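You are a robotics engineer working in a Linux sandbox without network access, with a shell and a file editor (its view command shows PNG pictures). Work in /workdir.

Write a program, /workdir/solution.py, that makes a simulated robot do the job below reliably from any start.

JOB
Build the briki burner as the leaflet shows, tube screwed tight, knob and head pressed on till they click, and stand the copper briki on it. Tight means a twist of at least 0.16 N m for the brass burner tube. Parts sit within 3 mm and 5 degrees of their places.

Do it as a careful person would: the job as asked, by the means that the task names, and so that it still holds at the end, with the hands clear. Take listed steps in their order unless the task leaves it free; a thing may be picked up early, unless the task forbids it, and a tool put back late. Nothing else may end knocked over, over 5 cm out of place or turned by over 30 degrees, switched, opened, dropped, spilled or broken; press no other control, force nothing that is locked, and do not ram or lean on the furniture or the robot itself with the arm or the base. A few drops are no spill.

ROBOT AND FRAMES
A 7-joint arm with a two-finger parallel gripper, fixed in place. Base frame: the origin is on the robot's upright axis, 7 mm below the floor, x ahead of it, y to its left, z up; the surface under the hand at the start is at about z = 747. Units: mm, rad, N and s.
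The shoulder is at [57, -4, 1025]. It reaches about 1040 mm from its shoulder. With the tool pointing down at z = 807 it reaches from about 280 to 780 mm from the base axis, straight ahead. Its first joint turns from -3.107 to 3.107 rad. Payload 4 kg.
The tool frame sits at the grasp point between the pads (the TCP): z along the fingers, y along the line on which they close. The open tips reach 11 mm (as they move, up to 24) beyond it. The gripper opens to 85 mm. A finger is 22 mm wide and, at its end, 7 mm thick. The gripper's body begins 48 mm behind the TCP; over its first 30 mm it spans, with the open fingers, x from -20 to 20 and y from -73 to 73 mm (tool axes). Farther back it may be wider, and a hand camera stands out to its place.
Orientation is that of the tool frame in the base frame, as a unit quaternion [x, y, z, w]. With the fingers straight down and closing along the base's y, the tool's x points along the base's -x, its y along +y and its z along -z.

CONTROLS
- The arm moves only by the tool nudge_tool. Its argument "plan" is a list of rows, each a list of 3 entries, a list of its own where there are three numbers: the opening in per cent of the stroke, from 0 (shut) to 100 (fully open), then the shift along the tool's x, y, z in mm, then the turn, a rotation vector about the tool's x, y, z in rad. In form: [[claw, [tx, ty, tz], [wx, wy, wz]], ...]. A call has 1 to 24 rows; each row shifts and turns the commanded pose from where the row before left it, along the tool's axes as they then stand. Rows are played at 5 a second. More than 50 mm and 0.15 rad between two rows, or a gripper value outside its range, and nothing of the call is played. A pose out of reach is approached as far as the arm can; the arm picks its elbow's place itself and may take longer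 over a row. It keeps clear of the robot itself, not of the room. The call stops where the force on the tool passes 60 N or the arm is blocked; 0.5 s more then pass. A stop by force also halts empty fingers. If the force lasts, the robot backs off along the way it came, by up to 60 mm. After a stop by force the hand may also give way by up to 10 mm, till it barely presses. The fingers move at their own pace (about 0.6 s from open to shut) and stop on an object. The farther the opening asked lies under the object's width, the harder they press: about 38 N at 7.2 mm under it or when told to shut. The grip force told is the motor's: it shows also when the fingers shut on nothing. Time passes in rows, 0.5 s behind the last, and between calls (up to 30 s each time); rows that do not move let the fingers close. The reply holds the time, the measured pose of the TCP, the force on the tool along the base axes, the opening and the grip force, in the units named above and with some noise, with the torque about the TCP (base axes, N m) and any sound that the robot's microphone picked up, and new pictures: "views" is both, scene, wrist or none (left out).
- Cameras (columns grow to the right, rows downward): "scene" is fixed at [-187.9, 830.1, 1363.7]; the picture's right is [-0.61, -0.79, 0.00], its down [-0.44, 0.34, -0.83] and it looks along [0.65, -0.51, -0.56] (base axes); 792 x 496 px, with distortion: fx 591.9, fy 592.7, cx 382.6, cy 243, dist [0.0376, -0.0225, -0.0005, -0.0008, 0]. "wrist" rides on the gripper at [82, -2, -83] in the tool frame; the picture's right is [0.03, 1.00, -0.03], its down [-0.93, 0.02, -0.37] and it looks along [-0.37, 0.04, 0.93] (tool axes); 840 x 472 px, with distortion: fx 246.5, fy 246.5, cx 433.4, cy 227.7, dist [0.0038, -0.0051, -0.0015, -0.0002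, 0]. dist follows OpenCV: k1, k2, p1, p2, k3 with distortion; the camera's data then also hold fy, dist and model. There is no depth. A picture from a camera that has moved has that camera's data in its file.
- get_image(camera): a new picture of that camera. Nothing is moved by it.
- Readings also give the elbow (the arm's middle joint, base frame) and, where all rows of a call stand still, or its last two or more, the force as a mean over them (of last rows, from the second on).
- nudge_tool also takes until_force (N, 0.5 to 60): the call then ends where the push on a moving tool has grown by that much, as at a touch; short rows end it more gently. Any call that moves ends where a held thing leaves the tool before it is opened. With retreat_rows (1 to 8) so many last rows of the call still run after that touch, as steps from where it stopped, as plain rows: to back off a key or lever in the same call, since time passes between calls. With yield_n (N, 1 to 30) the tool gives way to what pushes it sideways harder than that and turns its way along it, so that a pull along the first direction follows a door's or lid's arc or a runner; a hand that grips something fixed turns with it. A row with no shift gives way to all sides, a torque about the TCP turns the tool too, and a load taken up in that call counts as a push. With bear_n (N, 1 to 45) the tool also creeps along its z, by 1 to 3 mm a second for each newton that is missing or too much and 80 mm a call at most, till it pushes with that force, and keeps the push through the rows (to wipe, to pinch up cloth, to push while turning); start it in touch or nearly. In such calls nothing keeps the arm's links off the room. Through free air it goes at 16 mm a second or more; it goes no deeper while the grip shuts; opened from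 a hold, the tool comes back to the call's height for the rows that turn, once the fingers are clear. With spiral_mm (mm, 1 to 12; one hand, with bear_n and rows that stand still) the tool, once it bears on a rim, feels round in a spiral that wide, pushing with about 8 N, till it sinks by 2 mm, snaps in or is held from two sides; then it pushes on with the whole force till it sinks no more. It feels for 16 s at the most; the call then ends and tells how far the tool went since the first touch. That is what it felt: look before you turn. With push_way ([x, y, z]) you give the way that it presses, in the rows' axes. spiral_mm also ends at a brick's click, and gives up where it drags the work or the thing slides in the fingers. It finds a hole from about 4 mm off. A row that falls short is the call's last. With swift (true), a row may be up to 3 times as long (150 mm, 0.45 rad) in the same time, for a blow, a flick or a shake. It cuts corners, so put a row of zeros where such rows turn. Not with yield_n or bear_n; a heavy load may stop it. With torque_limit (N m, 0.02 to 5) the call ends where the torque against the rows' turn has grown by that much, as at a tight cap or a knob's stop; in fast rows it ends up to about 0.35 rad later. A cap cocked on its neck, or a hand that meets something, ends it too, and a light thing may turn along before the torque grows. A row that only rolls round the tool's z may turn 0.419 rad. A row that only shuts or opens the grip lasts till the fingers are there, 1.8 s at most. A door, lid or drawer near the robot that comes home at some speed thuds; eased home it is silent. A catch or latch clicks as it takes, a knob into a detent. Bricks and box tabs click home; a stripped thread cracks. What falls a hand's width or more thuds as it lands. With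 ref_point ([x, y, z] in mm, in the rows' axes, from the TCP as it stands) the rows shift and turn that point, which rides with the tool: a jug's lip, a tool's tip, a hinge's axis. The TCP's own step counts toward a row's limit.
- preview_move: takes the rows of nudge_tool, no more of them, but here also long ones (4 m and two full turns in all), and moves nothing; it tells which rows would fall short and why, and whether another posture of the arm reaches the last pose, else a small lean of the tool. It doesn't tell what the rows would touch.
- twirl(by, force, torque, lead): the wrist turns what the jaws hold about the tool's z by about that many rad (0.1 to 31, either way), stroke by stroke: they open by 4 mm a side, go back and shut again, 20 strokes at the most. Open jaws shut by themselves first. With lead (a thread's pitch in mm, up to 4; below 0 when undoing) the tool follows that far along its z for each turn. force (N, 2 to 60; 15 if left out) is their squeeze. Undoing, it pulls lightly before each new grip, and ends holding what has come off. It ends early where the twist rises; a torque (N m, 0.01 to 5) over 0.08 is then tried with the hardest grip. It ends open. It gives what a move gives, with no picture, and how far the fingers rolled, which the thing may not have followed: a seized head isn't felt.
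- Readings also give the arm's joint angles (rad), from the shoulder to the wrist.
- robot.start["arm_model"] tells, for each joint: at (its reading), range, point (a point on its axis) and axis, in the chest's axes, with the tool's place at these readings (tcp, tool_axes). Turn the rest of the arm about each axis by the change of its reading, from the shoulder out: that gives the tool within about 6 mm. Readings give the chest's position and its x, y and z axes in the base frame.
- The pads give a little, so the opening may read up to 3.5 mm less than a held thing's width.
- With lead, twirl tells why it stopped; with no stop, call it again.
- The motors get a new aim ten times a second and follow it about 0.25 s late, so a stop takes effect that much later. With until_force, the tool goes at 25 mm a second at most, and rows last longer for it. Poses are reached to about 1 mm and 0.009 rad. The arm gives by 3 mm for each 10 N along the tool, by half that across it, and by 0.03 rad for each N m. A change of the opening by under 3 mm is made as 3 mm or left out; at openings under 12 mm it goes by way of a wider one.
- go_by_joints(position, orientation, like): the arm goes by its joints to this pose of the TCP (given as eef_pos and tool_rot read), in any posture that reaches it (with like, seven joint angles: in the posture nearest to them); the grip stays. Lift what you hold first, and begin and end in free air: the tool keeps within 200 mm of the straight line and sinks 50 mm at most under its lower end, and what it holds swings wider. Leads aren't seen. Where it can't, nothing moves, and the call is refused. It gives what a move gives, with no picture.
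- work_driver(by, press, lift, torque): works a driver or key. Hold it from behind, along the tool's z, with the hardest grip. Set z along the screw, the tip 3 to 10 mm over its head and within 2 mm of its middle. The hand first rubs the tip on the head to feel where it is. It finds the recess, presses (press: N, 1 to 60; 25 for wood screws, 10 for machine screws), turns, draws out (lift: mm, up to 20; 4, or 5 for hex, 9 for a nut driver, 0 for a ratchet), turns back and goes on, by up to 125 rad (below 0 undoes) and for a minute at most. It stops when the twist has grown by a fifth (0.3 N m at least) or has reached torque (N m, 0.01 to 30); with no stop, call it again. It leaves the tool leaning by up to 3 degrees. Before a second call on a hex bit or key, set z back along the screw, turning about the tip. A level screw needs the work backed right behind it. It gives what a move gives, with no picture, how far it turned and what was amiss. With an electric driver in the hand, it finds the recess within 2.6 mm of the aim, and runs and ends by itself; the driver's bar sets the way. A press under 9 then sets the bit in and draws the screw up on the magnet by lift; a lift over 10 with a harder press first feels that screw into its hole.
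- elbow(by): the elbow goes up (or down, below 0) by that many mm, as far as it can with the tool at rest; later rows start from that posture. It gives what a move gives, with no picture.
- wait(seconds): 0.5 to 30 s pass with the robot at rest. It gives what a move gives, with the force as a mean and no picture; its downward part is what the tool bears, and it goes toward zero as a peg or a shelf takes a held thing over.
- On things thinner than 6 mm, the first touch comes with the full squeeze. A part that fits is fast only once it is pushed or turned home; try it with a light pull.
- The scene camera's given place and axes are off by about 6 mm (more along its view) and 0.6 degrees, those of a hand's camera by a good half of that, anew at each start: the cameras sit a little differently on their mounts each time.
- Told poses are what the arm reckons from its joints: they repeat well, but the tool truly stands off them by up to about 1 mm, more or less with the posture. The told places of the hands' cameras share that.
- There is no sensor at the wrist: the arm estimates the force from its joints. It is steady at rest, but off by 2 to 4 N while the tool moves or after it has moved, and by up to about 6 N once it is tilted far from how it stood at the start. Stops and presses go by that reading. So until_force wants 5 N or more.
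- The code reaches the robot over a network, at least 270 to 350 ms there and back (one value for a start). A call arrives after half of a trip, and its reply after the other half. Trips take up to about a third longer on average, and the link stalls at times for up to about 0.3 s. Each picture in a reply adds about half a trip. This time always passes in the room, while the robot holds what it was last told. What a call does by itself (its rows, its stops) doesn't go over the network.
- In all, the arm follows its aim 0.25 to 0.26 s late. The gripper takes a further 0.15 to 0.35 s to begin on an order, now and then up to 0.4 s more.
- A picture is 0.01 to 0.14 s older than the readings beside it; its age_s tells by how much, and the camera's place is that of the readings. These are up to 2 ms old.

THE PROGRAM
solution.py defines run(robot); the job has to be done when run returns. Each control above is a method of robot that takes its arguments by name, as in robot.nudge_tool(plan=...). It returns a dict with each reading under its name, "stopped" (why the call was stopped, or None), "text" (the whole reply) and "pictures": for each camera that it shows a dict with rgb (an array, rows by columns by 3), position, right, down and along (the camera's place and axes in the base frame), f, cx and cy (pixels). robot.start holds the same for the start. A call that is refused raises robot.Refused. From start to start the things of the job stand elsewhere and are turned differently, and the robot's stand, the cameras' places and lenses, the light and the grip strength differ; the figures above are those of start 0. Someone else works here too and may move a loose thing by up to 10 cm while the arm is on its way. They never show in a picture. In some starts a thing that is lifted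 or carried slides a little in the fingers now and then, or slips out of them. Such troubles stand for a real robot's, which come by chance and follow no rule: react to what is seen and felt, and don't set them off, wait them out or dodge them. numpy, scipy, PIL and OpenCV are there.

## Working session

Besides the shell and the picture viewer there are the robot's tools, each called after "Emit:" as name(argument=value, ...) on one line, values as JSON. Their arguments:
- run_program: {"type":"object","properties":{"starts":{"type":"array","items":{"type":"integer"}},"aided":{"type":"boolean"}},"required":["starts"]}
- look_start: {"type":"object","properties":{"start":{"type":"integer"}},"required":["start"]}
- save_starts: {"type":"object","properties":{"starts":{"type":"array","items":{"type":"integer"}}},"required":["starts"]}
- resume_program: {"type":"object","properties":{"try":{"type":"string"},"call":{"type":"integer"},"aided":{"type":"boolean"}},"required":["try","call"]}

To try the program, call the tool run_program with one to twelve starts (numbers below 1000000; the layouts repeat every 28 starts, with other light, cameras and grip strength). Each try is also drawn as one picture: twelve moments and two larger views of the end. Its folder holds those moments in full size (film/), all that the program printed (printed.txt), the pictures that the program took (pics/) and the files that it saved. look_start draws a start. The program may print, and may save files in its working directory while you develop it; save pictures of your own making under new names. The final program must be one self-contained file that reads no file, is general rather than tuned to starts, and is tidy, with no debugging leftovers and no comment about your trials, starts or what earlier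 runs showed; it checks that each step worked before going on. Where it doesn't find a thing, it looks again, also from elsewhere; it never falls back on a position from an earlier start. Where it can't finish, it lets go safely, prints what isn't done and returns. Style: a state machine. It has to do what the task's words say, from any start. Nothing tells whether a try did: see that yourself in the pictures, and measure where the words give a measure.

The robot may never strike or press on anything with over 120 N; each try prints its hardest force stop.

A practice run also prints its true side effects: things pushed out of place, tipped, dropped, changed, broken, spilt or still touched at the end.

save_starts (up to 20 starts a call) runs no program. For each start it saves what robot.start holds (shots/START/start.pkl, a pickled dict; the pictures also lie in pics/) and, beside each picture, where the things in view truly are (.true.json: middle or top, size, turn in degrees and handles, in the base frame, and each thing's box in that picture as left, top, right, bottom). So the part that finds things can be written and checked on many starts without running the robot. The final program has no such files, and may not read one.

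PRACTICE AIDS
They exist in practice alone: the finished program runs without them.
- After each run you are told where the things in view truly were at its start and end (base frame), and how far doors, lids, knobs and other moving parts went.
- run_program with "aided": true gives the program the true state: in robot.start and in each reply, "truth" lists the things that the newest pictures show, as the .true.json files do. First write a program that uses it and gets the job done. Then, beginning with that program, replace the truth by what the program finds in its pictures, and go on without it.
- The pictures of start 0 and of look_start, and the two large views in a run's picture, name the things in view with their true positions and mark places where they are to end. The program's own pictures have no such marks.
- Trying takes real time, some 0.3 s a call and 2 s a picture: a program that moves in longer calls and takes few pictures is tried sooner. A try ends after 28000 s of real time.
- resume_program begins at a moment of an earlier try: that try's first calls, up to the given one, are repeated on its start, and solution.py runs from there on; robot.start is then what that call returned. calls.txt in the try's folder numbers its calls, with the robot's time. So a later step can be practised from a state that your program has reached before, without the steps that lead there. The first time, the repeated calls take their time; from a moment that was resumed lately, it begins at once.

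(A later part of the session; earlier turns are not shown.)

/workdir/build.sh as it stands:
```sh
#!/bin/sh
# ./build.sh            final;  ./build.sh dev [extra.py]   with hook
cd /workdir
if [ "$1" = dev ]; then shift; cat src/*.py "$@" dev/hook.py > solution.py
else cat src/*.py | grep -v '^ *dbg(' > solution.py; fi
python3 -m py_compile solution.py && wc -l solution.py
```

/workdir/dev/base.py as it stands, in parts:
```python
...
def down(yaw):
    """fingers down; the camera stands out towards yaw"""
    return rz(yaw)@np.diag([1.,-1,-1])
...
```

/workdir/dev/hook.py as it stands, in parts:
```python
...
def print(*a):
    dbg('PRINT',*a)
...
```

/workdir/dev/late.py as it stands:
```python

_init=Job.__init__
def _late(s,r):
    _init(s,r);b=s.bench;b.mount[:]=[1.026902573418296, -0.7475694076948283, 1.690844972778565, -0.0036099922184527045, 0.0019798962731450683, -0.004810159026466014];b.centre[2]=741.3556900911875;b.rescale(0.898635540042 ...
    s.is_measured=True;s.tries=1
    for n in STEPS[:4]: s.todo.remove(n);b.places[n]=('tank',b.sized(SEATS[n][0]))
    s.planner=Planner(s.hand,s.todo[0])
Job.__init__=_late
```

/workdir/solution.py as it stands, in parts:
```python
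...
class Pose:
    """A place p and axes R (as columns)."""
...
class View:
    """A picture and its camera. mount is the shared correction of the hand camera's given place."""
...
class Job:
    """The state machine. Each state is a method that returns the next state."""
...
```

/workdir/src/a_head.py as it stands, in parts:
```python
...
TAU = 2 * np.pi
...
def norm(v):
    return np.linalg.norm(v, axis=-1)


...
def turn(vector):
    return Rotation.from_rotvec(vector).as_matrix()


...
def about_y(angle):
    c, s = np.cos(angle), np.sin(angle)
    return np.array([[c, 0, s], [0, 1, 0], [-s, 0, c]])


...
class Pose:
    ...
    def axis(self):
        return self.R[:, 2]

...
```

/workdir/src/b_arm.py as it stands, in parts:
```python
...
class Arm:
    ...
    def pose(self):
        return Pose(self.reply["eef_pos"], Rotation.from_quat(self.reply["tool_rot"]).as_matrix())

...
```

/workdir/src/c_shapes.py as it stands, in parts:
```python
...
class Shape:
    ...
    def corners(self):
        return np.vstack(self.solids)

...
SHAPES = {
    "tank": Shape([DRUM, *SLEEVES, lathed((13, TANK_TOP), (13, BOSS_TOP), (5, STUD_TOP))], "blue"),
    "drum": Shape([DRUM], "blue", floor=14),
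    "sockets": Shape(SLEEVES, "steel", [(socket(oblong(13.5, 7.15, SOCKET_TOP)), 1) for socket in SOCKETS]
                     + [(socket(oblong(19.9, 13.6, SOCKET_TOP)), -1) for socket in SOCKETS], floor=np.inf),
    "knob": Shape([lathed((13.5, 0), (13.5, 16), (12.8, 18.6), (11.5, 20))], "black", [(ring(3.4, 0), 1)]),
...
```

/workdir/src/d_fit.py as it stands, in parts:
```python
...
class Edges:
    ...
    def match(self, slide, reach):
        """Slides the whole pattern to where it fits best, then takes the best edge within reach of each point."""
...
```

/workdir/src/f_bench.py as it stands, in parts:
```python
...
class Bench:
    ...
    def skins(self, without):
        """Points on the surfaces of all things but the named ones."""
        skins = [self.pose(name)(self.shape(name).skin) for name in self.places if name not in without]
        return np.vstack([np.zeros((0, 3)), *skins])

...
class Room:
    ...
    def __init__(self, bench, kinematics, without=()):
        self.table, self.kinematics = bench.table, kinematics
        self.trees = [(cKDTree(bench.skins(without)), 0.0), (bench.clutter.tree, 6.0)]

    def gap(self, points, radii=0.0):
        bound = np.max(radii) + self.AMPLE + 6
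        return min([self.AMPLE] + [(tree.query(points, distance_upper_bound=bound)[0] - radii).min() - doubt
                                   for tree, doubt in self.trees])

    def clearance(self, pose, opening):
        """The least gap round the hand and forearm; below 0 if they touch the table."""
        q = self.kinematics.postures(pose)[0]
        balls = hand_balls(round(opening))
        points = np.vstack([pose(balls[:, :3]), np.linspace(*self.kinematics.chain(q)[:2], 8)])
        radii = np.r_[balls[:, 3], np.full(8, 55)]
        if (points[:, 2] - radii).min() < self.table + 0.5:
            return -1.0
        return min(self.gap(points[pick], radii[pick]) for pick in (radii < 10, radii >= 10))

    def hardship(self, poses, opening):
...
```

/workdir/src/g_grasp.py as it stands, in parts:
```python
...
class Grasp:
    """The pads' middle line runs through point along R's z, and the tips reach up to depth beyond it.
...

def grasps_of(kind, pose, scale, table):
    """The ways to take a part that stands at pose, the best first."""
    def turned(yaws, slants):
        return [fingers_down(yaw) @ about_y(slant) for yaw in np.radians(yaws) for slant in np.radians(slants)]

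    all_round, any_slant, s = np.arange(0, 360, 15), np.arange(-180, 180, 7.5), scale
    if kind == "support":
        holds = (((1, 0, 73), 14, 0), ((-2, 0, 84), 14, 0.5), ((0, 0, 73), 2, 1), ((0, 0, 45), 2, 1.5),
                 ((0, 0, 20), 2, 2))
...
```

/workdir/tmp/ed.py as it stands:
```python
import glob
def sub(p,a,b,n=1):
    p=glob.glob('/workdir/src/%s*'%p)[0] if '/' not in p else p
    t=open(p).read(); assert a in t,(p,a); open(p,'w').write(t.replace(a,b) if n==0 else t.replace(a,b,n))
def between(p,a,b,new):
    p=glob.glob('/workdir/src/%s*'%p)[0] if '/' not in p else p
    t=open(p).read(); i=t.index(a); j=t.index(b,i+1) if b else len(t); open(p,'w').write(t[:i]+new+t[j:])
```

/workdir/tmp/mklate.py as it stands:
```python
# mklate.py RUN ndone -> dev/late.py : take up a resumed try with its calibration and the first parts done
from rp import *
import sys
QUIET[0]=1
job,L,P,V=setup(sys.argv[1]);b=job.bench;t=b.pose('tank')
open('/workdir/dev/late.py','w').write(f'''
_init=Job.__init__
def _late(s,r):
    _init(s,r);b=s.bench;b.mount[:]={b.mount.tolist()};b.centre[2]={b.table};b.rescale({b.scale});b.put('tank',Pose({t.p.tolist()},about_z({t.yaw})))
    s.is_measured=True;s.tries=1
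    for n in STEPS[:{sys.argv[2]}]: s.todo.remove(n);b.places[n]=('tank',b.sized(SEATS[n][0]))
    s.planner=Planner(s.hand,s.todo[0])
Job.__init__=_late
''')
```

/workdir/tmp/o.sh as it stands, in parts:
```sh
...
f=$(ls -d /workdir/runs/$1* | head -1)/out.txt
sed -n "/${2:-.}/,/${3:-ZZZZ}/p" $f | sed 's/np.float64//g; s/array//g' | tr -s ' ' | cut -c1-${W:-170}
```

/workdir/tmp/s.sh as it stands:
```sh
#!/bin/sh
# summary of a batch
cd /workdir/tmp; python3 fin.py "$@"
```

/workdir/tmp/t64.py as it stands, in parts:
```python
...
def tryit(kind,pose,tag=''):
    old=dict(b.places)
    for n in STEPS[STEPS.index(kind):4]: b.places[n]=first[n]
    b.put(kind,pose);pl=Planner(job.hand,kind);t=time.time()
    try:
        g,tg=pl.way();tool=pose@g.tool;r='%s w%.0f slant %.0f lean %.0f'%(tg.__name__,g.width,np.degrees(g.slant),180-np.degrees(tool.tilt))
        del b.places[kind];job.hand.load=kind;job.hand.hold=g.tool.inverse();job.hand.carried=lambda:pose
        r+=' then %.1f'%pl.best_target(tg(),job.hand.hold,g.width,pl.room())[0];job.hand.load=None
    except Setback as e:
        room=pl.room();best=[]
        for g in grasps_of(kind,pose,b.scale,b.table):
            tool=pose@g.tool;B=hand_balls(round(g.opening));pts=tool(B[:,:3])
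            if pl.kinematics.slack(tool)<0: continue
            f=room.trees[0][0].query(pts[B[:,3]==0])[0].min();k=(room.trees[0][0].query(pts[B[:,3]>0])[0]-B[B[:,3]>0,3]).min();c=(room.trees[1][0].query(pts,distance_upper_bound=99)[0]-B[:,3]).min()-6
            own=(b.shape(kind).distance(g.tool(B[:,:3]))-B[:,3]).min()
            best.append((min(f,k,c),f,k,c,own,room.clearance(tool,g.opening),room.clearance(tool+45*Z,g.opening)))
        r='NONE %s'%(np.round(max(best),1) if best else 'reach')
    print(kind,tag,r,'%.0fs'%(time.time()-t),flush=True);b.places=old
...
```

```bash
cd /workdir/tmp; python3 - <<'E'
from ed import *
between('g_','''        if abs(pose.axis[2]) < 0.9:''','''    return sorted((grasp''','''        if abs(pose.axis[2]) < 0.9:
            # One that has rolled against something is taken with the pads' edges, from end to end or across.
            radius, _, length = s * SHAPES[kind].corners.max(0)
            depth = min(9, 25 - radius)
            holds = [(turn(TAU / 4 * X), length, 7)] + ([] if kind == "tube" else [(np.eye(3), width, 10)])
            found += [Grasp(pose, table + 1.5, length / 2 * Z + side * shift * way @ R[:, 0], way @ R,
                            span, depth, depth - 5, 9, 1 + abs(side))
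                      for way, span, shift in holds for R in turned((0, 180), any_slant) for side in (-1, 0, 1)]
''')
E
(python3 t64.py 1 > o1.txt 2>&1 &  python3 t64.py 2 > o2.txt 2>&1; wait); cat o1.txt o2.txt | grep -E "NONE|true"; python3 mklate.py 043_start128 3; cat ../dev/late.py; cd ..; ./build.sh dev dev/late.py
```

```text
head true beds w19 slant 90 lean 19 then 0.3 4s
tube rest0 briki side -46 yaw 112 NONE [-0.1  0.7 -0.1 74.7  5.1 -0.1  0.1] 0s
head rest1 tank side 13 yaw 145 NONE [ 1.2  1.2  7.5  inf  4.8  1.2 11. ] 2s
head rest2 briki side 25 yaw 349 NONE [-0.5  0.4 -0.5 39.6  7.7 -0.5  4.7] 1s
head rest1 tank side 8 yaw 224 NONE [ 1.1  1.1  6.8  inf  4.6  1.1 14.5] 3s
knob rest1 block side -2 yaw 190 NONE [ 1.1  1.1  6.9  inf  8.9  1.1 13.4] 2s
head rest2 briki side 60 yaw 302 NONE [ 0.1  4.8  0.1 54.5  7.8  0.1  0.3] 1s
tube rest0 briki side 21 yaw 295 NONE [-0.6  0.7 -0.6 43.   5.1 -0.6  1. ] 1s
knob rest1 tank side -102 yaw 69 NONE [1.4 4.9 1.4 inf 4.6 1.4 9.1] 3s
head true beds w19 slant 90 lean 19 then 0.3 4s
tube rest0 tank side 0 yaw 216 NONE [ 0.9  0.9 11.   inf  5.1  0.9 16.8] 1s
head rest1 briki side 64 yaw 237 NONE [-0.5  0.3 -0.5 55.2  9.2 -0.5  0.5] 1s
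head rest1 block side -54 yaw 245 NONE [ 1.4  1.4 28.3  inf  4.6  1.4 28.9] 1s
tube rest0 tank side -79 yaw 232 NONE [0.5 0.5 1.7 inf 4.3 0.5 1.6] 2s
knob rest1 tank side 149 yaw 214 NONE [ 1.8  1.8  3.5  inf  4.3  1.8 10.1] 2s
knob rest1 briki side 131 yaw 323 NONE [0.5 0.5 1.1 inf 8.8 0.5 0.5] 1s
head rest1 briki side -86 yaw 139 NONE [ 1.7  1.7 21.   inf  4.8  1.7  8.1] 1s

_init=Job.__init__
def _late(s,r):
    _init(s,r);b=s.bench;b.mount[:]=[-2.010212855479995, -2.0541785501798437, 1.9717553298448658, 0.0018703998829478858, 0.0020693571613738474, -0.0020261283219909507];b.centre[2]=735.0556900911876;b.rescale(0.9401491570418191);b.put('tank',Pose([531.9499039366469, 346.9102421885476, 735.0556900911876],about_z(-1.4289455214798392)))
    s.is_measured=True;s.tries=1
    for n in STEPS[:3]: s.todo.remove(n);b.places[n]=('tank',b.sized(SEATS[n][0]))
    s.planner=Planner(s.hand,s.todo[0])
Job.__init__=_late
2144 solution.py
```

```bash
cd /workdir/tmp; cat >> mklate.py <<'E'
import base64
sv=[k for k in range(len(P)) if 'survey' in P[k][0]][:6]
data=[({k:(v.tolist() if hasattr(v,'tolist') else v) for k,v in P[k][1].items() if k!='rgb'},cv2.imencode('.jpg',P[k][1]['rgb'],[cv2.IMWRITE_JPEG_QUALITY,80])[1].tobytes(),list(P[k][2]['eef_pos']),list(P[k][2]['tool_rot']),float(P[k][2]['grip_width'])) for k in sv]
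blob=base64.b64encode(pickle.dumps((data,[x.tolist() for x in b.first_solids]))).decode()
open('/workdir/dev/late.py','a').write(f'''
import base64,pickle
_d,_s=pickle.loads(base64.b64decode("{blob}"))
def _late2(s,r):
    _late(s,r);b=s.bench;b.first_solids=[np.array(x) for x in _s]
    b.first_views=[View(p|dict(rgb=cv2.imdecode(np.frombuffer(j,np.uint8),1)),b.mount,Pose(e,Rotation.from_quat(q).as_matrix()),w) for p,j,e,q,w in _d]
Job.__init__=_late2
''')
E
python3 mklate.py 043_start128 3; cd ..; ./build.sh dev dev/late.py; ls -la solution.py
```

```text
2151 solution.py
-rw-r--r-- 1 agent agent 564346 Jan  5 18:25 solution.py
```

Emit:
resume_program(try="043_start128", call=166, aided=true)

```text
start 128: the program ran to its end; ended at 942 s after 200 calls; force stops 0; side effects: none; picture: runs/044_start128/film.png
truly, at the start (base frame, mm): blue burner tank middle [532.0, 347.0, 770.0], turned 8.0 degrees; steel wind shield middle [496.0, 624.0, 743.0], turned 24.0 degrees; black pot support middle [609.0, 157.0, 788.0], turned -18.0 degrees; black pot support middle [621.0, 195.0, 788.0], turned -18.0 degrees; black pot support middle [633.0, 232.0, 788.0], turned -18.0 degrees; copper briki middle [670.0, 446.0, 787.0], turned 126.0 degrees; black valve knob middle [399.0, 624.0, 745.0], turned -143.0 degrees; brass burner tube middle [453.0, 553.0, 747.0], turned 86.0 degrees; brass burner head middle [355.0, 430.0, 745.0], turned 120.0 degrees; blue trough lid middle [303.0, 597.0, 750.0], turned 54.0 degrees; brass thumb nut middle [119.0, 557.0, 744.0], turned -49.0 degrees; batter sieve middle [285.0, 689.0, 746.0], turned 49.0 degrees; batter trough middle [223.0, 730.0, 759.0], turned 49.0 degrees; brass thumb nut middle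 [33.0, 644.0, 744.0], turned -7.0 degrees
truly, at the end (base frame, mm): blue burner tank middle [533.0, 347.0, 770.0], turned 5.0 degrees; steel wind shield middle [533.0, 347.0, 844.0], turned 1.0 degrees; black pot support middle [499.0, 324.0, 825.0], turned -145.0 degrees; black pot support middle [569.0, 331.0, 824.0], turned -25.0 degrees; black pot support middle [529.0, 388.0, 825.0], turned 95.0 degrees; copper briki middle [570.0, 330.0, 920.0], turned -26.0 degrees; black valve knob middle [537.0, 300.0, 792.0], turned 103.0 degrees; small parts block middle [635.0, 190.0, 748.0], turned -18.0 degrees
```

```bash
cd /workdir; grep -vE "REFUSED|^  #|^      \|" runs/044_start128/out.txt | sed 's/np.float64//g' | tr -s ' ' | cut -c1-170 | grep -vE "^STATE (approach|pick|carry|lower|release|go_on)" | head -120; tmp/s.sh 044
```

```text
STATE survey head
STATE take_stock head
spot drum (array([532.76, 347.21, 735.06]), (0.3482979375698902))
tank [ 0.67 0.11 0. -0.05] q 0.97 n 119 shown 0.67 ERR [0.4 0.3 0. ] 0.2 tilt 0
tank [ 0.67 0.1 0. -0.01] q 0.97 n 120 shown 0.68 ERR [0.4 0.3 0. ] 0.2 tilt 0
spot block [([637.0, 190.0, 735.0], 0, 0.73), ([637.0, 190.0, 735.0], 0, 0.72), ([637.0, 190.0, 735.0], 0, 0.71)] 
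slots [0.83 0.91 0.89]
spot briki [([695.0, 413.0, 735.0], 0, 0.7), ([695.0, 413.0, 735.0], 0, 0.41)] ERR [ 1. 0.6 -0.2] 0.1 tilt 0
spot head [([551.0, 432.0, 749.0], 79, 0.36), ([552.0, 430.0, 749.0], 79, 0.35), ([551.0, 432.0, 749.0], 79, 0.33)] ERR [ 0.1 1.2 -0. ] 0.0 tilt 79
STATE choose head
grasp seats inf None
grasp stands inf None
grasp beds 3.68 1.57
sight head [ 0.06 3.03 0. -0.01] q 0.64 in 0.94 shown 1.00 ERR [ 0.2 4.1 -0. ] 0.0 tilt 79
sight head [ 1.3 -3.26 0. 0.06] q 0.52 in 0.98 shown 0.95 ERR [ 1.4 1.4 -0. ] 0.0 tilt 79
height -0.5 entry 0.0
 TRUE head [-1.03 -0.25 0.61] tilt 100 vs 100 w 18.8
STATE find head
spot head [([492.0, 524.0, 749.0], 79, 0.36), ([494.0, 524.0, 749.0], 79, 0.36), ([486.0, 513.0, 735.0], 0, 0.36)] ERR [ 0.4 0.1 -0. ] 0.0 tilt 79
spot head [([492.0, 524.0, 749.0], 79, 0.46), ([492.0, 524.0, 749.0], 79, 0.46), ([492.0, 524.0, 749.0], 79, 0.46)] ERR [ 0.1 0.4 -0. ] 0.0 tilt 79
spot head [([492.0, 524.0, 749.0], 79, 0.5), ([492.0, 524.0, 749.0], 79, 0.5), ([492.0, 524.0, 749.0], 79, 0.5)] ERR [ 0.4 0.3 -0. ] 0.0 tilt 79
STATE choose head
grasp seats inf None
grasp stands 1.16 0.52
sight head [-1.02 0.06 0. 0.09] q 0.60 in 0.97 shown 1.00 ERR [ 0.2 -0.1 -0. ] 0.0 tilt 79
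sight head [-0.31 -0.08 0. 0.03] q 0.55 in 0.97 shown 1.00 ERR [ 0.1 -0.3 -0. ] 0.0 tilt 79
height 1.2 entry 0.0
 TRUE head [-0.17 0.64 -0.33] tilt 4 vs 0 w 33.2
STATE choose head
grasp seats 0.01 0.00
sight head [-0.23 0.24 0. 0. ] q 0.92 in 0.95 shown 1.00 ERR [-0.7 -0.2 -0.5] 0.0 tilt 0
sight head [-0.3 -0.35 0. 0. ] q 0.90 in 0.97 shown 1.00 ERR [-1. -0.5 -0.5] 0.0 tilt 0
 TRUE head [ 0.86 -0.27 0.06] tilt 0 vs 0 w 33.2
tank [-1.25 -0.03 0. -0. ] q 1.00 n 76 shown 0.72 ERR [-0.8 0.3 0. ] 0.2 tilt 0
height 8.5 entry 11.0
 TRUE head [0.12 0.43 0.36] tilt 0 vs 0 w 33.2
STATE check head
seated head [0.37 0.25 5.25 0. ] q 0.79 in 0.93 shown 1.00 1 ERR [-0.5 0.5 0.1] 0.0 tilt 1
check [0.37 0.25 5.25] False
STATE press head
pressed -0.6595395724783657 True
STATE check head
seated head [-0.01 -0.01 -5.81 0. ] q 0.81 in 0.91 shown 1.00 1 ERR [-0.5 0.5 0.3] 0.0 tilt 0
check [ 0.36 0.24 -0.56] True
PRINT head: clicked home
STATE choose support 1
grasp seats 1.19 0.00
sight block [-0.4 -0.25 0. 0. ] q 1.00 in 0.97 shown 0.75 ERR [-0.2 -0.3 0.1] 0.4 tilt 0
sight block [-0.21 0.14 0. 0. ] q 1.00 in 0.97 shown 0.76 ERR [-0.5 -0.2 0.1] 0.4 tilt 0
PRINT support 1: it slipped out of the fingers
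STATE recover support 1
STATE find support 1
spot support 1 [([654.0, 110.0, 741.0], 90, 0.24)] ERR [ 4.7 -26.1 -32.1] 0.0 tilt 3
spot support 1 []
spot support 1 []
propped support 1 [637.3 189.73 743.06] 6 0.83 ERR [-0.4 0.4 -0.5] 0.1 tilt 6
STATE choose support 1
grasp seats 1.28 0.00
sight block [-0.25 0.11 0. -0. ] q 0.99 in 0.97 shown 0.73 ERR [ 0.3 -0.1 0.1] 0.3 tilt 0
sight block [-0.35 0.08 0. 0. ] q 0.99 in 0.97 shown 0.67 ERR [-0.1 0. 0.1] 0.4 tilt 0
 TRUE support 1 [ 0.91 -0.24 0.77] tilt 0 vs 0 w 6.0
tank [ 0.21 -0.21 0. 0. ] q 1.00 n 40 shown 0.54 ERR [-0.6 0.1 0. ] 0.2 tilt 0
 TRUE support 1 [ 1.04 -0.16 -0.51] tilt 0 vs 0 w 6.0
tank [0.27 0.02 0. 0. ] q 1.00 n 37 shown 0.42 ERR [-0.3 0.1 0. ] 0.3 tilt 0
height 0.1 entry 23.7
 TRUE support 1 [ 0.8 0.25 -0.53] tilt 0 vs 0 w 6.0
STATE check support 1
seated support 1 [-0.02 0.49 0.85 0. ] q 0.80 in 0.98 shown 0.79 1 ERR [ 0.5 -0.4 1.2] 0.3 tilt 2
check [-0.02 0.49 0.85] False
PRINT support 1: in its place
STATE choose support 2
grasp seats 0.61 0.00
sight block [ 0.05 -0.01 0. -0. ] q 1.00 in 0.97 shown 0.84 ERR [-0. 0. 0.1] 0.4 tilt 0
sight block [-0.12 -0.06 0. 0. ] q 0.99 in 0.97 shown 0.85 ERR [-0.1 -0.1 0.1] 0.4 tilt 0
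 TRUE support 2 [-0.72 -0.05 2.51] tilt 1 vs 0 w 6.0
tank [-0.96 0.29 0. -0.01] q 1.00 n 38 shown 0.54 ERR [-1.3 0.4 0. ] -0.1 tilt 0
 TRUE support 2 [ 0.31 -0.36 2.71] tilt 1 vs 0 w 6.0
tank [ 0.49 -0.5 0. 0. ] q 0.97 n 34 shown 0.39 ERR [-0.8 -0.1 0. ] -0.0 tilt 0
height 2.5 entry 23.7
 TRUE support 2 [-0.29 -0.31 1.91] tilt 1 vs 0 w 6.0
STATE check support 2
seated support 2 [ 0.68 -0.11 -0.63 0. ] q 0.91 in 0.98 shown 0.80 1 ERR [ 0.3 0.2 -1.3] -0.0 tilt 0
check [ 0.68 -0.11 -0.63] False
PRINT support 2: in its place
STATE choose support 3
grasp seats 0.71 0.00
sight block [-0.5 0.2 0. 0. ] q 0.99 in 0.98 shown 0.95 ERR [-0.6 0.1 0.1] -0.5 tilt 0
sight block [ 0.01 -0.39 0. -0. ] q 1.00 in 0.98 shown 0.95 ERR [-0.6 -0.2 0.1] -0.5 tilt 0
 TRUE support 3 [ 0.27 -0.29 1.4 ] tilt 1 vs 0 w 6.0
tank [0.37 0.38 0. 0. ] q 1.00 n 13 shown 0.13 ERR [-0.4 0.3 0. ] 0.1 tilt 0
drum [0.18 0.05 0. 0. ] q 0.85 n 110 in 0.92
 TRUE support 3 [0.18 0.01 1.8 ] tilt 1 vs 0 w 6.0
tank [0.21 0.27 0. 0. ] q 0.83 n 10 shown 0.08 ERR [-0.6 0.2 0. ] 0.2 tilt 0
drum [0.5 0.12 0. 0. ] q 0.95 n 88 in 0.87
height 1.6 entry 23.7
 TRUE support 3 [0.51 0.25 1. ] tilt 1 vs 0 w 6.0
STATE check support 3
seated support 3 [-0.27 -0.28 -0.63 0. ] q 0.87 in 0.92 shown 0.97 1 ERR [-0.3 -0.7 -1.3] -0.0 tilt 0
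check [-0.27 -0.28 -0.63] False
PRINT support 3: in its place
STATE centre briki
centre [0.2 0.23 0. 0. ] q 0.82 n 226 in 0.93 ERR [-0.6 0.1 0. ] -0.0 tilt 0
STATE choose briki
grasp seats 0.76 0.26
sight briki [-1.14 0.08 0. -0.02] q 0.80 in 0.98 shown 1.00 ERR [-0.1 0.6 -0.2] 1.0 tilt 0
sight briki [-0.06 -0.06 0. 0. ] q 0.77 in 0.97 shown 1.00 ERR [-0.2 0.6 -0.2] 1.1 tilt 0
 TRUE briki [-0.19 0.61 0.33] tilt 0 vs 0 w 56.8
tank [0. 0. 0. 0.] q 0.00 n 0 shown 0.00 ERR [-0.6 0.1 0. ] -0.0 tilt 0
drum [0.02 0.07 0. 0. ] q 0.96 n 49 in 0.93
height -0.0 entry 0.0
 TRUE briki [ 0.19 -0.07 -0.09] tilt 0 vs 0 w 56.8
STATE check briki
seated briki [ 0.56 0.01 0. -0.02] q 0.68 in 0.98 shown 1.00 1 ERR [-0. -0.9 1.2] 1.1 tilt 0
seated briki [ 0.36 0.15 0. -0.02] q 0.74 in 0.99 shown 1.00 2 ERR [-0.2 -0.8 1.2] 0.9 tilt 0
centre [0.09 0.09 0. 0. ] q 0.99 n 157 in 0.97 ERR [-0.5 0.2 0. ] -0.0 tilt 0
seated briki [ 0.27 0.13 0. -0.02] q 0.71 in 0.99 shown 0.99 3 ERR [-0.2 -0.7 1.2] 0.8 tilt 0
check [0.27 0.13 0. ] False
PRINT briki: in its place
STATE finish briki
PRINT The burner is built and the briki stands on it.
044_start128 L16 t942 F34 snaps1 ref1 briki off1.0 yaw-1 tilt0 dz 1 1 0 0 1,0,1 -0
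     1 support 1: it slipped out of the fingers
```

View /workdir/runs/044_start128/film.png

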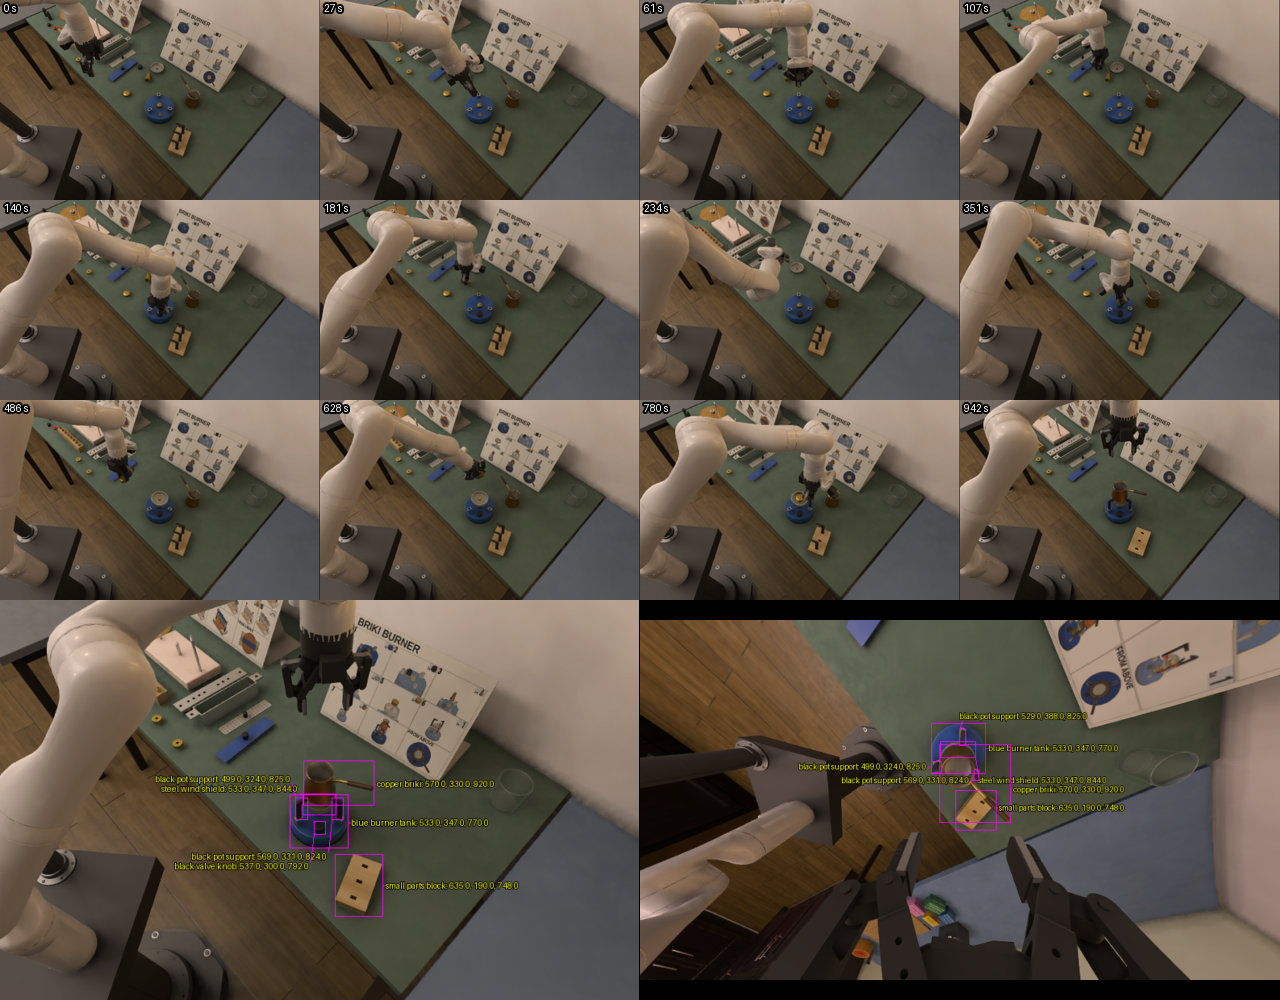

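```bash
cd /workdir/tmp; python3 - <<'E'
from ed import *
between('g_','''        if abs(pose.axis[2]) < 0.9:''','''    return sorted((grasp''','''        found += rough_grasps(kind, pose, scale, table) if abs(pose.axis[2]) < 0.9 else []
''')
sub('g_','''def grasps_of(''','''def rough_grasps(kind, pose, scale, table):
    """Ways to get hold of a round part that has rolled against something; they only serve to lay it down anew."""
    radius, _, length = scale * SHAPES[kind].corners.max(0)
    depth, found = min(9, 25 - radius), []
    for skew, lean, shift in itertools.product(np.arange(0, TAU, TAU / 16), np.arange(0, TAU, TAU / 36), (-8, 0, 8)):
        R = turn(skew * X) @ about_y(lean)
        width = 2 * radius * abs(np.cos(skew)) + length * abs(np.sin(skew))
        cost = 1 + abs(shift) / 8 + 2 * abs(np.sin(2 * skew))
        found.append(Grasp(pose, table + 1.5, length / 2 * Z + shift * R[:, 0], R, width, depth, depth - 5, 9, cost))
        found[-1].slant = np.pi
    return found


def grasps_of(''')
sub('f_','''        self.trees = [(cKDTree(bench.skins(without)), 0.0), (bench.clutter.tree, 6.0)]

    def gap(self, points, radii=0.0):
        bound = np.max(radii) + self.AMPLE + 6
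        return min([self.AMPLE] + [(tree.query(points, distance_upper_bound=bound)[0] - radii).min() - doubt
                                   for tree, doubt in self.trees])
''','''        self.trees = cKDTree(bench.skins(without)), bench.clutter.tree

    def gap(self, points, radii=0.0, doubt=6.0):
        """The least gap round balls; doubt allows for the clutter being only roughly known."""
        bound = np.max(radii) + self.AMPLE + doubt
        known, rough = ((tree.query(points, distance_upper_bound=bound)[0] - radii).min() for tree in self.trees)
        return min(known, rough - doubt, self.AMPLE)
''')
sub('f_','''        return min(self.gap(points[pick], radii[pick]) for pick in (radii < 10, radii >= 10))
''','''        return min(self.gap(points[pick], radii[pick], doubt) for pick, doubt in ((radii < 10, 2), (radii >= 10, 6)))
''')
t=open('t64.py').read().replace('trees[0][0]','trees[0]').replace('trees[1][0]','trees[1]');open('t64.py','w').write(t)
E
(python3 t64.py 1 > o1.txt 2>&1 &  python3 t64.py 2 > o2.txt 2>&1; wait); cat o1.txt o2.txt | grep -v "rest0.*seats"
```

```text
head true beds w19 slant 180 lean 15 then 0.3 8s
head rest1 tank side -46 yaw 52 beds w37 slant 180 lean 14 then 0.5 12s
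tube rest0 briki side -46 yaw 112 NONE [-0.1  0.7 -0.1 74.7  5.1 -0.1  0.1] 1s
/workdir/src/g_grasp.py:17: RuntimeWarning: invalid value encountered in arccos
  self.cost = cost + 0.3 * self.slant + 1.5 * abs(down[1]) + 0.7 * np.arccos(min(down[2], 1))
knob rest1 block side -73 yaw 147 beds w19 slant 180 lean 0 then 0.9 9s
head rest1 tank side 163 yaw 10 stands w34 slant 68 lean 11 then 0.4 1s
head rest2 block side -85 yaw 109 clearings w31 slant 180 lean 0 then 11.0 4s
head rest1 tank side 13 yaw 145 beds w38 slant 180 lean 4 then 0.3 6s
tube rest0 tank side 36 yaw 94 beds w56 slant 180 lean 8 then 0.3 3s
knob rest1 tank side 61 yaw 175 beds w25 slant 180 lean 10 then 0.5 21s
head rest1 block side -22 yaw 346 stands w34 slant 68 lean 12 then 0.7 1s
head rest2 briki side 25 yaw 349 NONE [-0.5  0.4 -0.5 39.6  7.7 -0.5  4.7] 1s
head rest1 tank side 8 yaw 224 beds w30 slant 180 lean 12 then 0.4 7s
tube rest0 briki side -106 yaw 221 beds w56 slant 180 lean 8 then 0.7 5s
knob rest1 block side -2 yaw 190 beds w31 slant 180 lean 0 then 0.7 13s
head rest1 block side 147 yaw 22 stands w34 slant 23 lean 57 then 0.8 1s
head rest2 briki side 60 yaw 302 NONE [ 0.1  4.8  0.1 54.5  7.8  0.1  0.3] 1s
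head rest1 briki side 151 yaw 271 beds w19 slant 180 lean 15 then 0.3 6s
tube rest0 briki side 21 yaw 295 NONE [-0.2 19.9 -0.2 45.3  5.7 -0.2 20.7] 1s
knob rest1 tank side -102 yaw 69 beds w27 slant 180 lean 0 then 0.9 9s
head rest1 briki side -98 yaw 69 beds w19 slant 180 lean 15 then 0.5 9s
head rest2 tank side -70 yaw 170 clearings w31 slant 172 lean 8 then 10.7 2s
head true beds w19 slant 180 lean 15 then 0.3 8s
head rest1 block side 84 yaw 293 beds w19 slant 180 lean 15 then 0.7 8s
tube rest0 tank side 0 yaw 216 beds w60 slant 180 lean 8 then 0.5 3s
/workdir/src/g_grasp.py:17: RuntimeWarning: invalid value encountered in arccos
  self.cost = cost + 0.3 * self.slant + 1.5 * abs(down[1]) + 0.7 * np.arccos(min(down[2], 1))
knob rest1 block side 47 yaw 20 beds w25 slant 180 lean 0 then 0.9 16s
head rest1 briki side 64 yaw 237 NONE [-0.1 15.9 -0.1 57.8  5.7 -0.1  0.8] 2s
head rest2 briki side -148 yaw 152 clearings w31 slant 172 lean 8 then 10.5 2s
head rest1 tank side -40 yaw 246 beds w19 slant 180 lean 11 then 0.6 9s
tube rest0 briki side 107 yaw 67 beds w20 slant 75 lean 25 then 0.3 3s
knob rest1 tank side 147 yaw 321 seats w25 slant 38 lean 53 then 0.5 0s
head rest1 tank side -106 yaw 115 beds w19 slant 180 lean 11 then 0.6 7s
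head rest2 block side 20 yaw 38 clearings w31 slant 172 lean 8 then 10.6 2s
head rest1 block side -54 yaw 245 beds w37 slant 180 lean 8 then 0.6 4s
tube rest0 tank side -79 yaw 232 beds w63 slant 180 lean 8 then 0.6 5s
knob rest1 tank side 149 yaw 214 beds w31 slant 180 lean 10 then 0.7 25s
head rest1 tank side -75 yaw 158 beds w34 slant 180 lean 1 then 0.6 11s
head rest2 block side 161 yaw 249 clearings w31 slant 128 lean 52 then 10.9 2s
head rest1 briki side 156 yaw 78 beds w19 slant 180 lean 23 then 0.4 5s
tube rest0 tank side 3 yaw 14 beds w20 slant 105 lean 7 then 0.4 3s
knob rest1 briki side 131 yaw 323 beds w31 slant 180 lean 40 then 0.4 2s
head rest1 briki side -86 yaw 139 beds w38 slant 180 lean 21 then 0.6 8s
head rest2 block side 126 yaw 71 clearings w31 slant 165 lean 15 then 10.8 1s
```

```bash
cd /workdir/tmp; python3 - <<'E'
from ed import *
sub('g_','0.7 * np.arccos(min(down[2], 1))','0.7 * np.arccos(np.clip(down[2], -1, 1))')
import pickle,numpy as np,glob,re
for d in sorted(glob.glob('../runs/0[234]*')):
    try: o=open(d+'/out.txt').read().split('\n')
    except: continue
    pick=last=None
    for l in o:
        m=re.match(r'  #\d+ (\S+) .*t(\d+) \[([^\]]*)\]',l)
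        if m:
            last=(m[1],int(m[2]),np.array(eval(m[3])))
            if m[1].startswith('grip<pick'): pick=last
        if 'slipped out' in l and pick: print(d[8:],l[6:15],last[0][:18],'dt',last[1]-pick[1],'dxy %.0f dz %.0f'%(np.linalg.norm((last[2]-pick[2])[:2]),(last[2]-pick[2])[2]))
E
```

```text
020_start31 tube: it  go<move<travel dt 3 dxy 1 dz 105
020_start32 tube: it  go<move<travel dt 3 dxy 1 dz 45
021_start30 tube: it  go<move<rise dt 1 dxy 1 dz 45
026_start64 support 2 swing<travel<carry dt 9 dxy 192 dz 126
026_start64 support 2 swing<travel<carry dt 8 dxy 189 dz 116
026_start64 support 2 go<feel<lower dt 8 dxy 1 dz 58
026_start72 tube: it  go<move<rise dt 2 dxy 1 dz 45
026_start72 tube: it  go<move<rise dt 2 dxy 0 dz 44
026_start72 head: it  go<move<rise dt 1 dxy 0 dz 46
027_start64 support 3 swing<travel<carry dt 5 dxy 189 dz 100
027_start64 support 3 swing<travel<carry dt 5 dxy 46 dz 45
030_start78 head: it  swing<travel<carry dt 6 dxy 34 dz 146
030_start81 head: it  go<move<travel dt 3 dxy 1 dz 126
030_start81 head: it  go<move<rise dt 1 dxy 0 dz 45
030_start82 tube: it  go<move<rise dt 2 dxy 0 dz 45
030_start82 tube: it  go<move<rise dt 2 dxy 1 dz 45
030_start83 support 1 go<feel<lower dt 7 dxy 229 dz 94
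031_start83 support 1 go<move<rise dt 2 dxy 0 dz 44
033_start83 support 3 go<move<rise dt 1 dxy 0 dz 44
034_start85 tube: it  go<move<rise dt 2 dxy 0 dz 45
034_start85 tube: it  go<move<travel dt 3 dxy 1 dz 102
034_start85 tube: it  go<move<rise dt 1 dxy 0 dz 45
034_start85 tube: it  go<move<rise dt 2 dxy 0 dz 44
034_start87 tube: it  go<move<rise dt 2 dxy 0 dz 45
034_start87 tube: it  go<move<travel dt 3 dxy 84 dz 83
034_start87 support 1 swing<travel<carry dt 3 dxy 0 dz 45
034_start90 briki: it swing<travel<carry dt 6 dxy 15 dz 165
034_start93 briki: it swing<travel<carry dt 5 dxy 48 dz 88
034_start93 briki: it go<move<travel dt 3 dxy 0 dz 124
034_start95 tube: it  go<feel<lower dt 18 dxy 330 dz 59
038_start100 tube: it  go<move<rise dt 1 dxy 0 dz 46
043_start128 head: it  swing<travel<carry dt 5 dxy 0 dz 124
043_start64 tube: it  go<feel<lower dt 15 dxy 47 dz 48
044_start128 support 1 go<move<rise dt 1 dxy 0 dz 45
```

```bash
cd /workdir; ./build.sh; awk 'length>120' solution.py; ./build.sh dev; rm -rf keep/src045; cp -r src keep/src045; df -h /workdir | tail -1
```

```text
2069 solution.py
2143 solution.py
/dev/vda        252G  9.5G   72G  12% /
```

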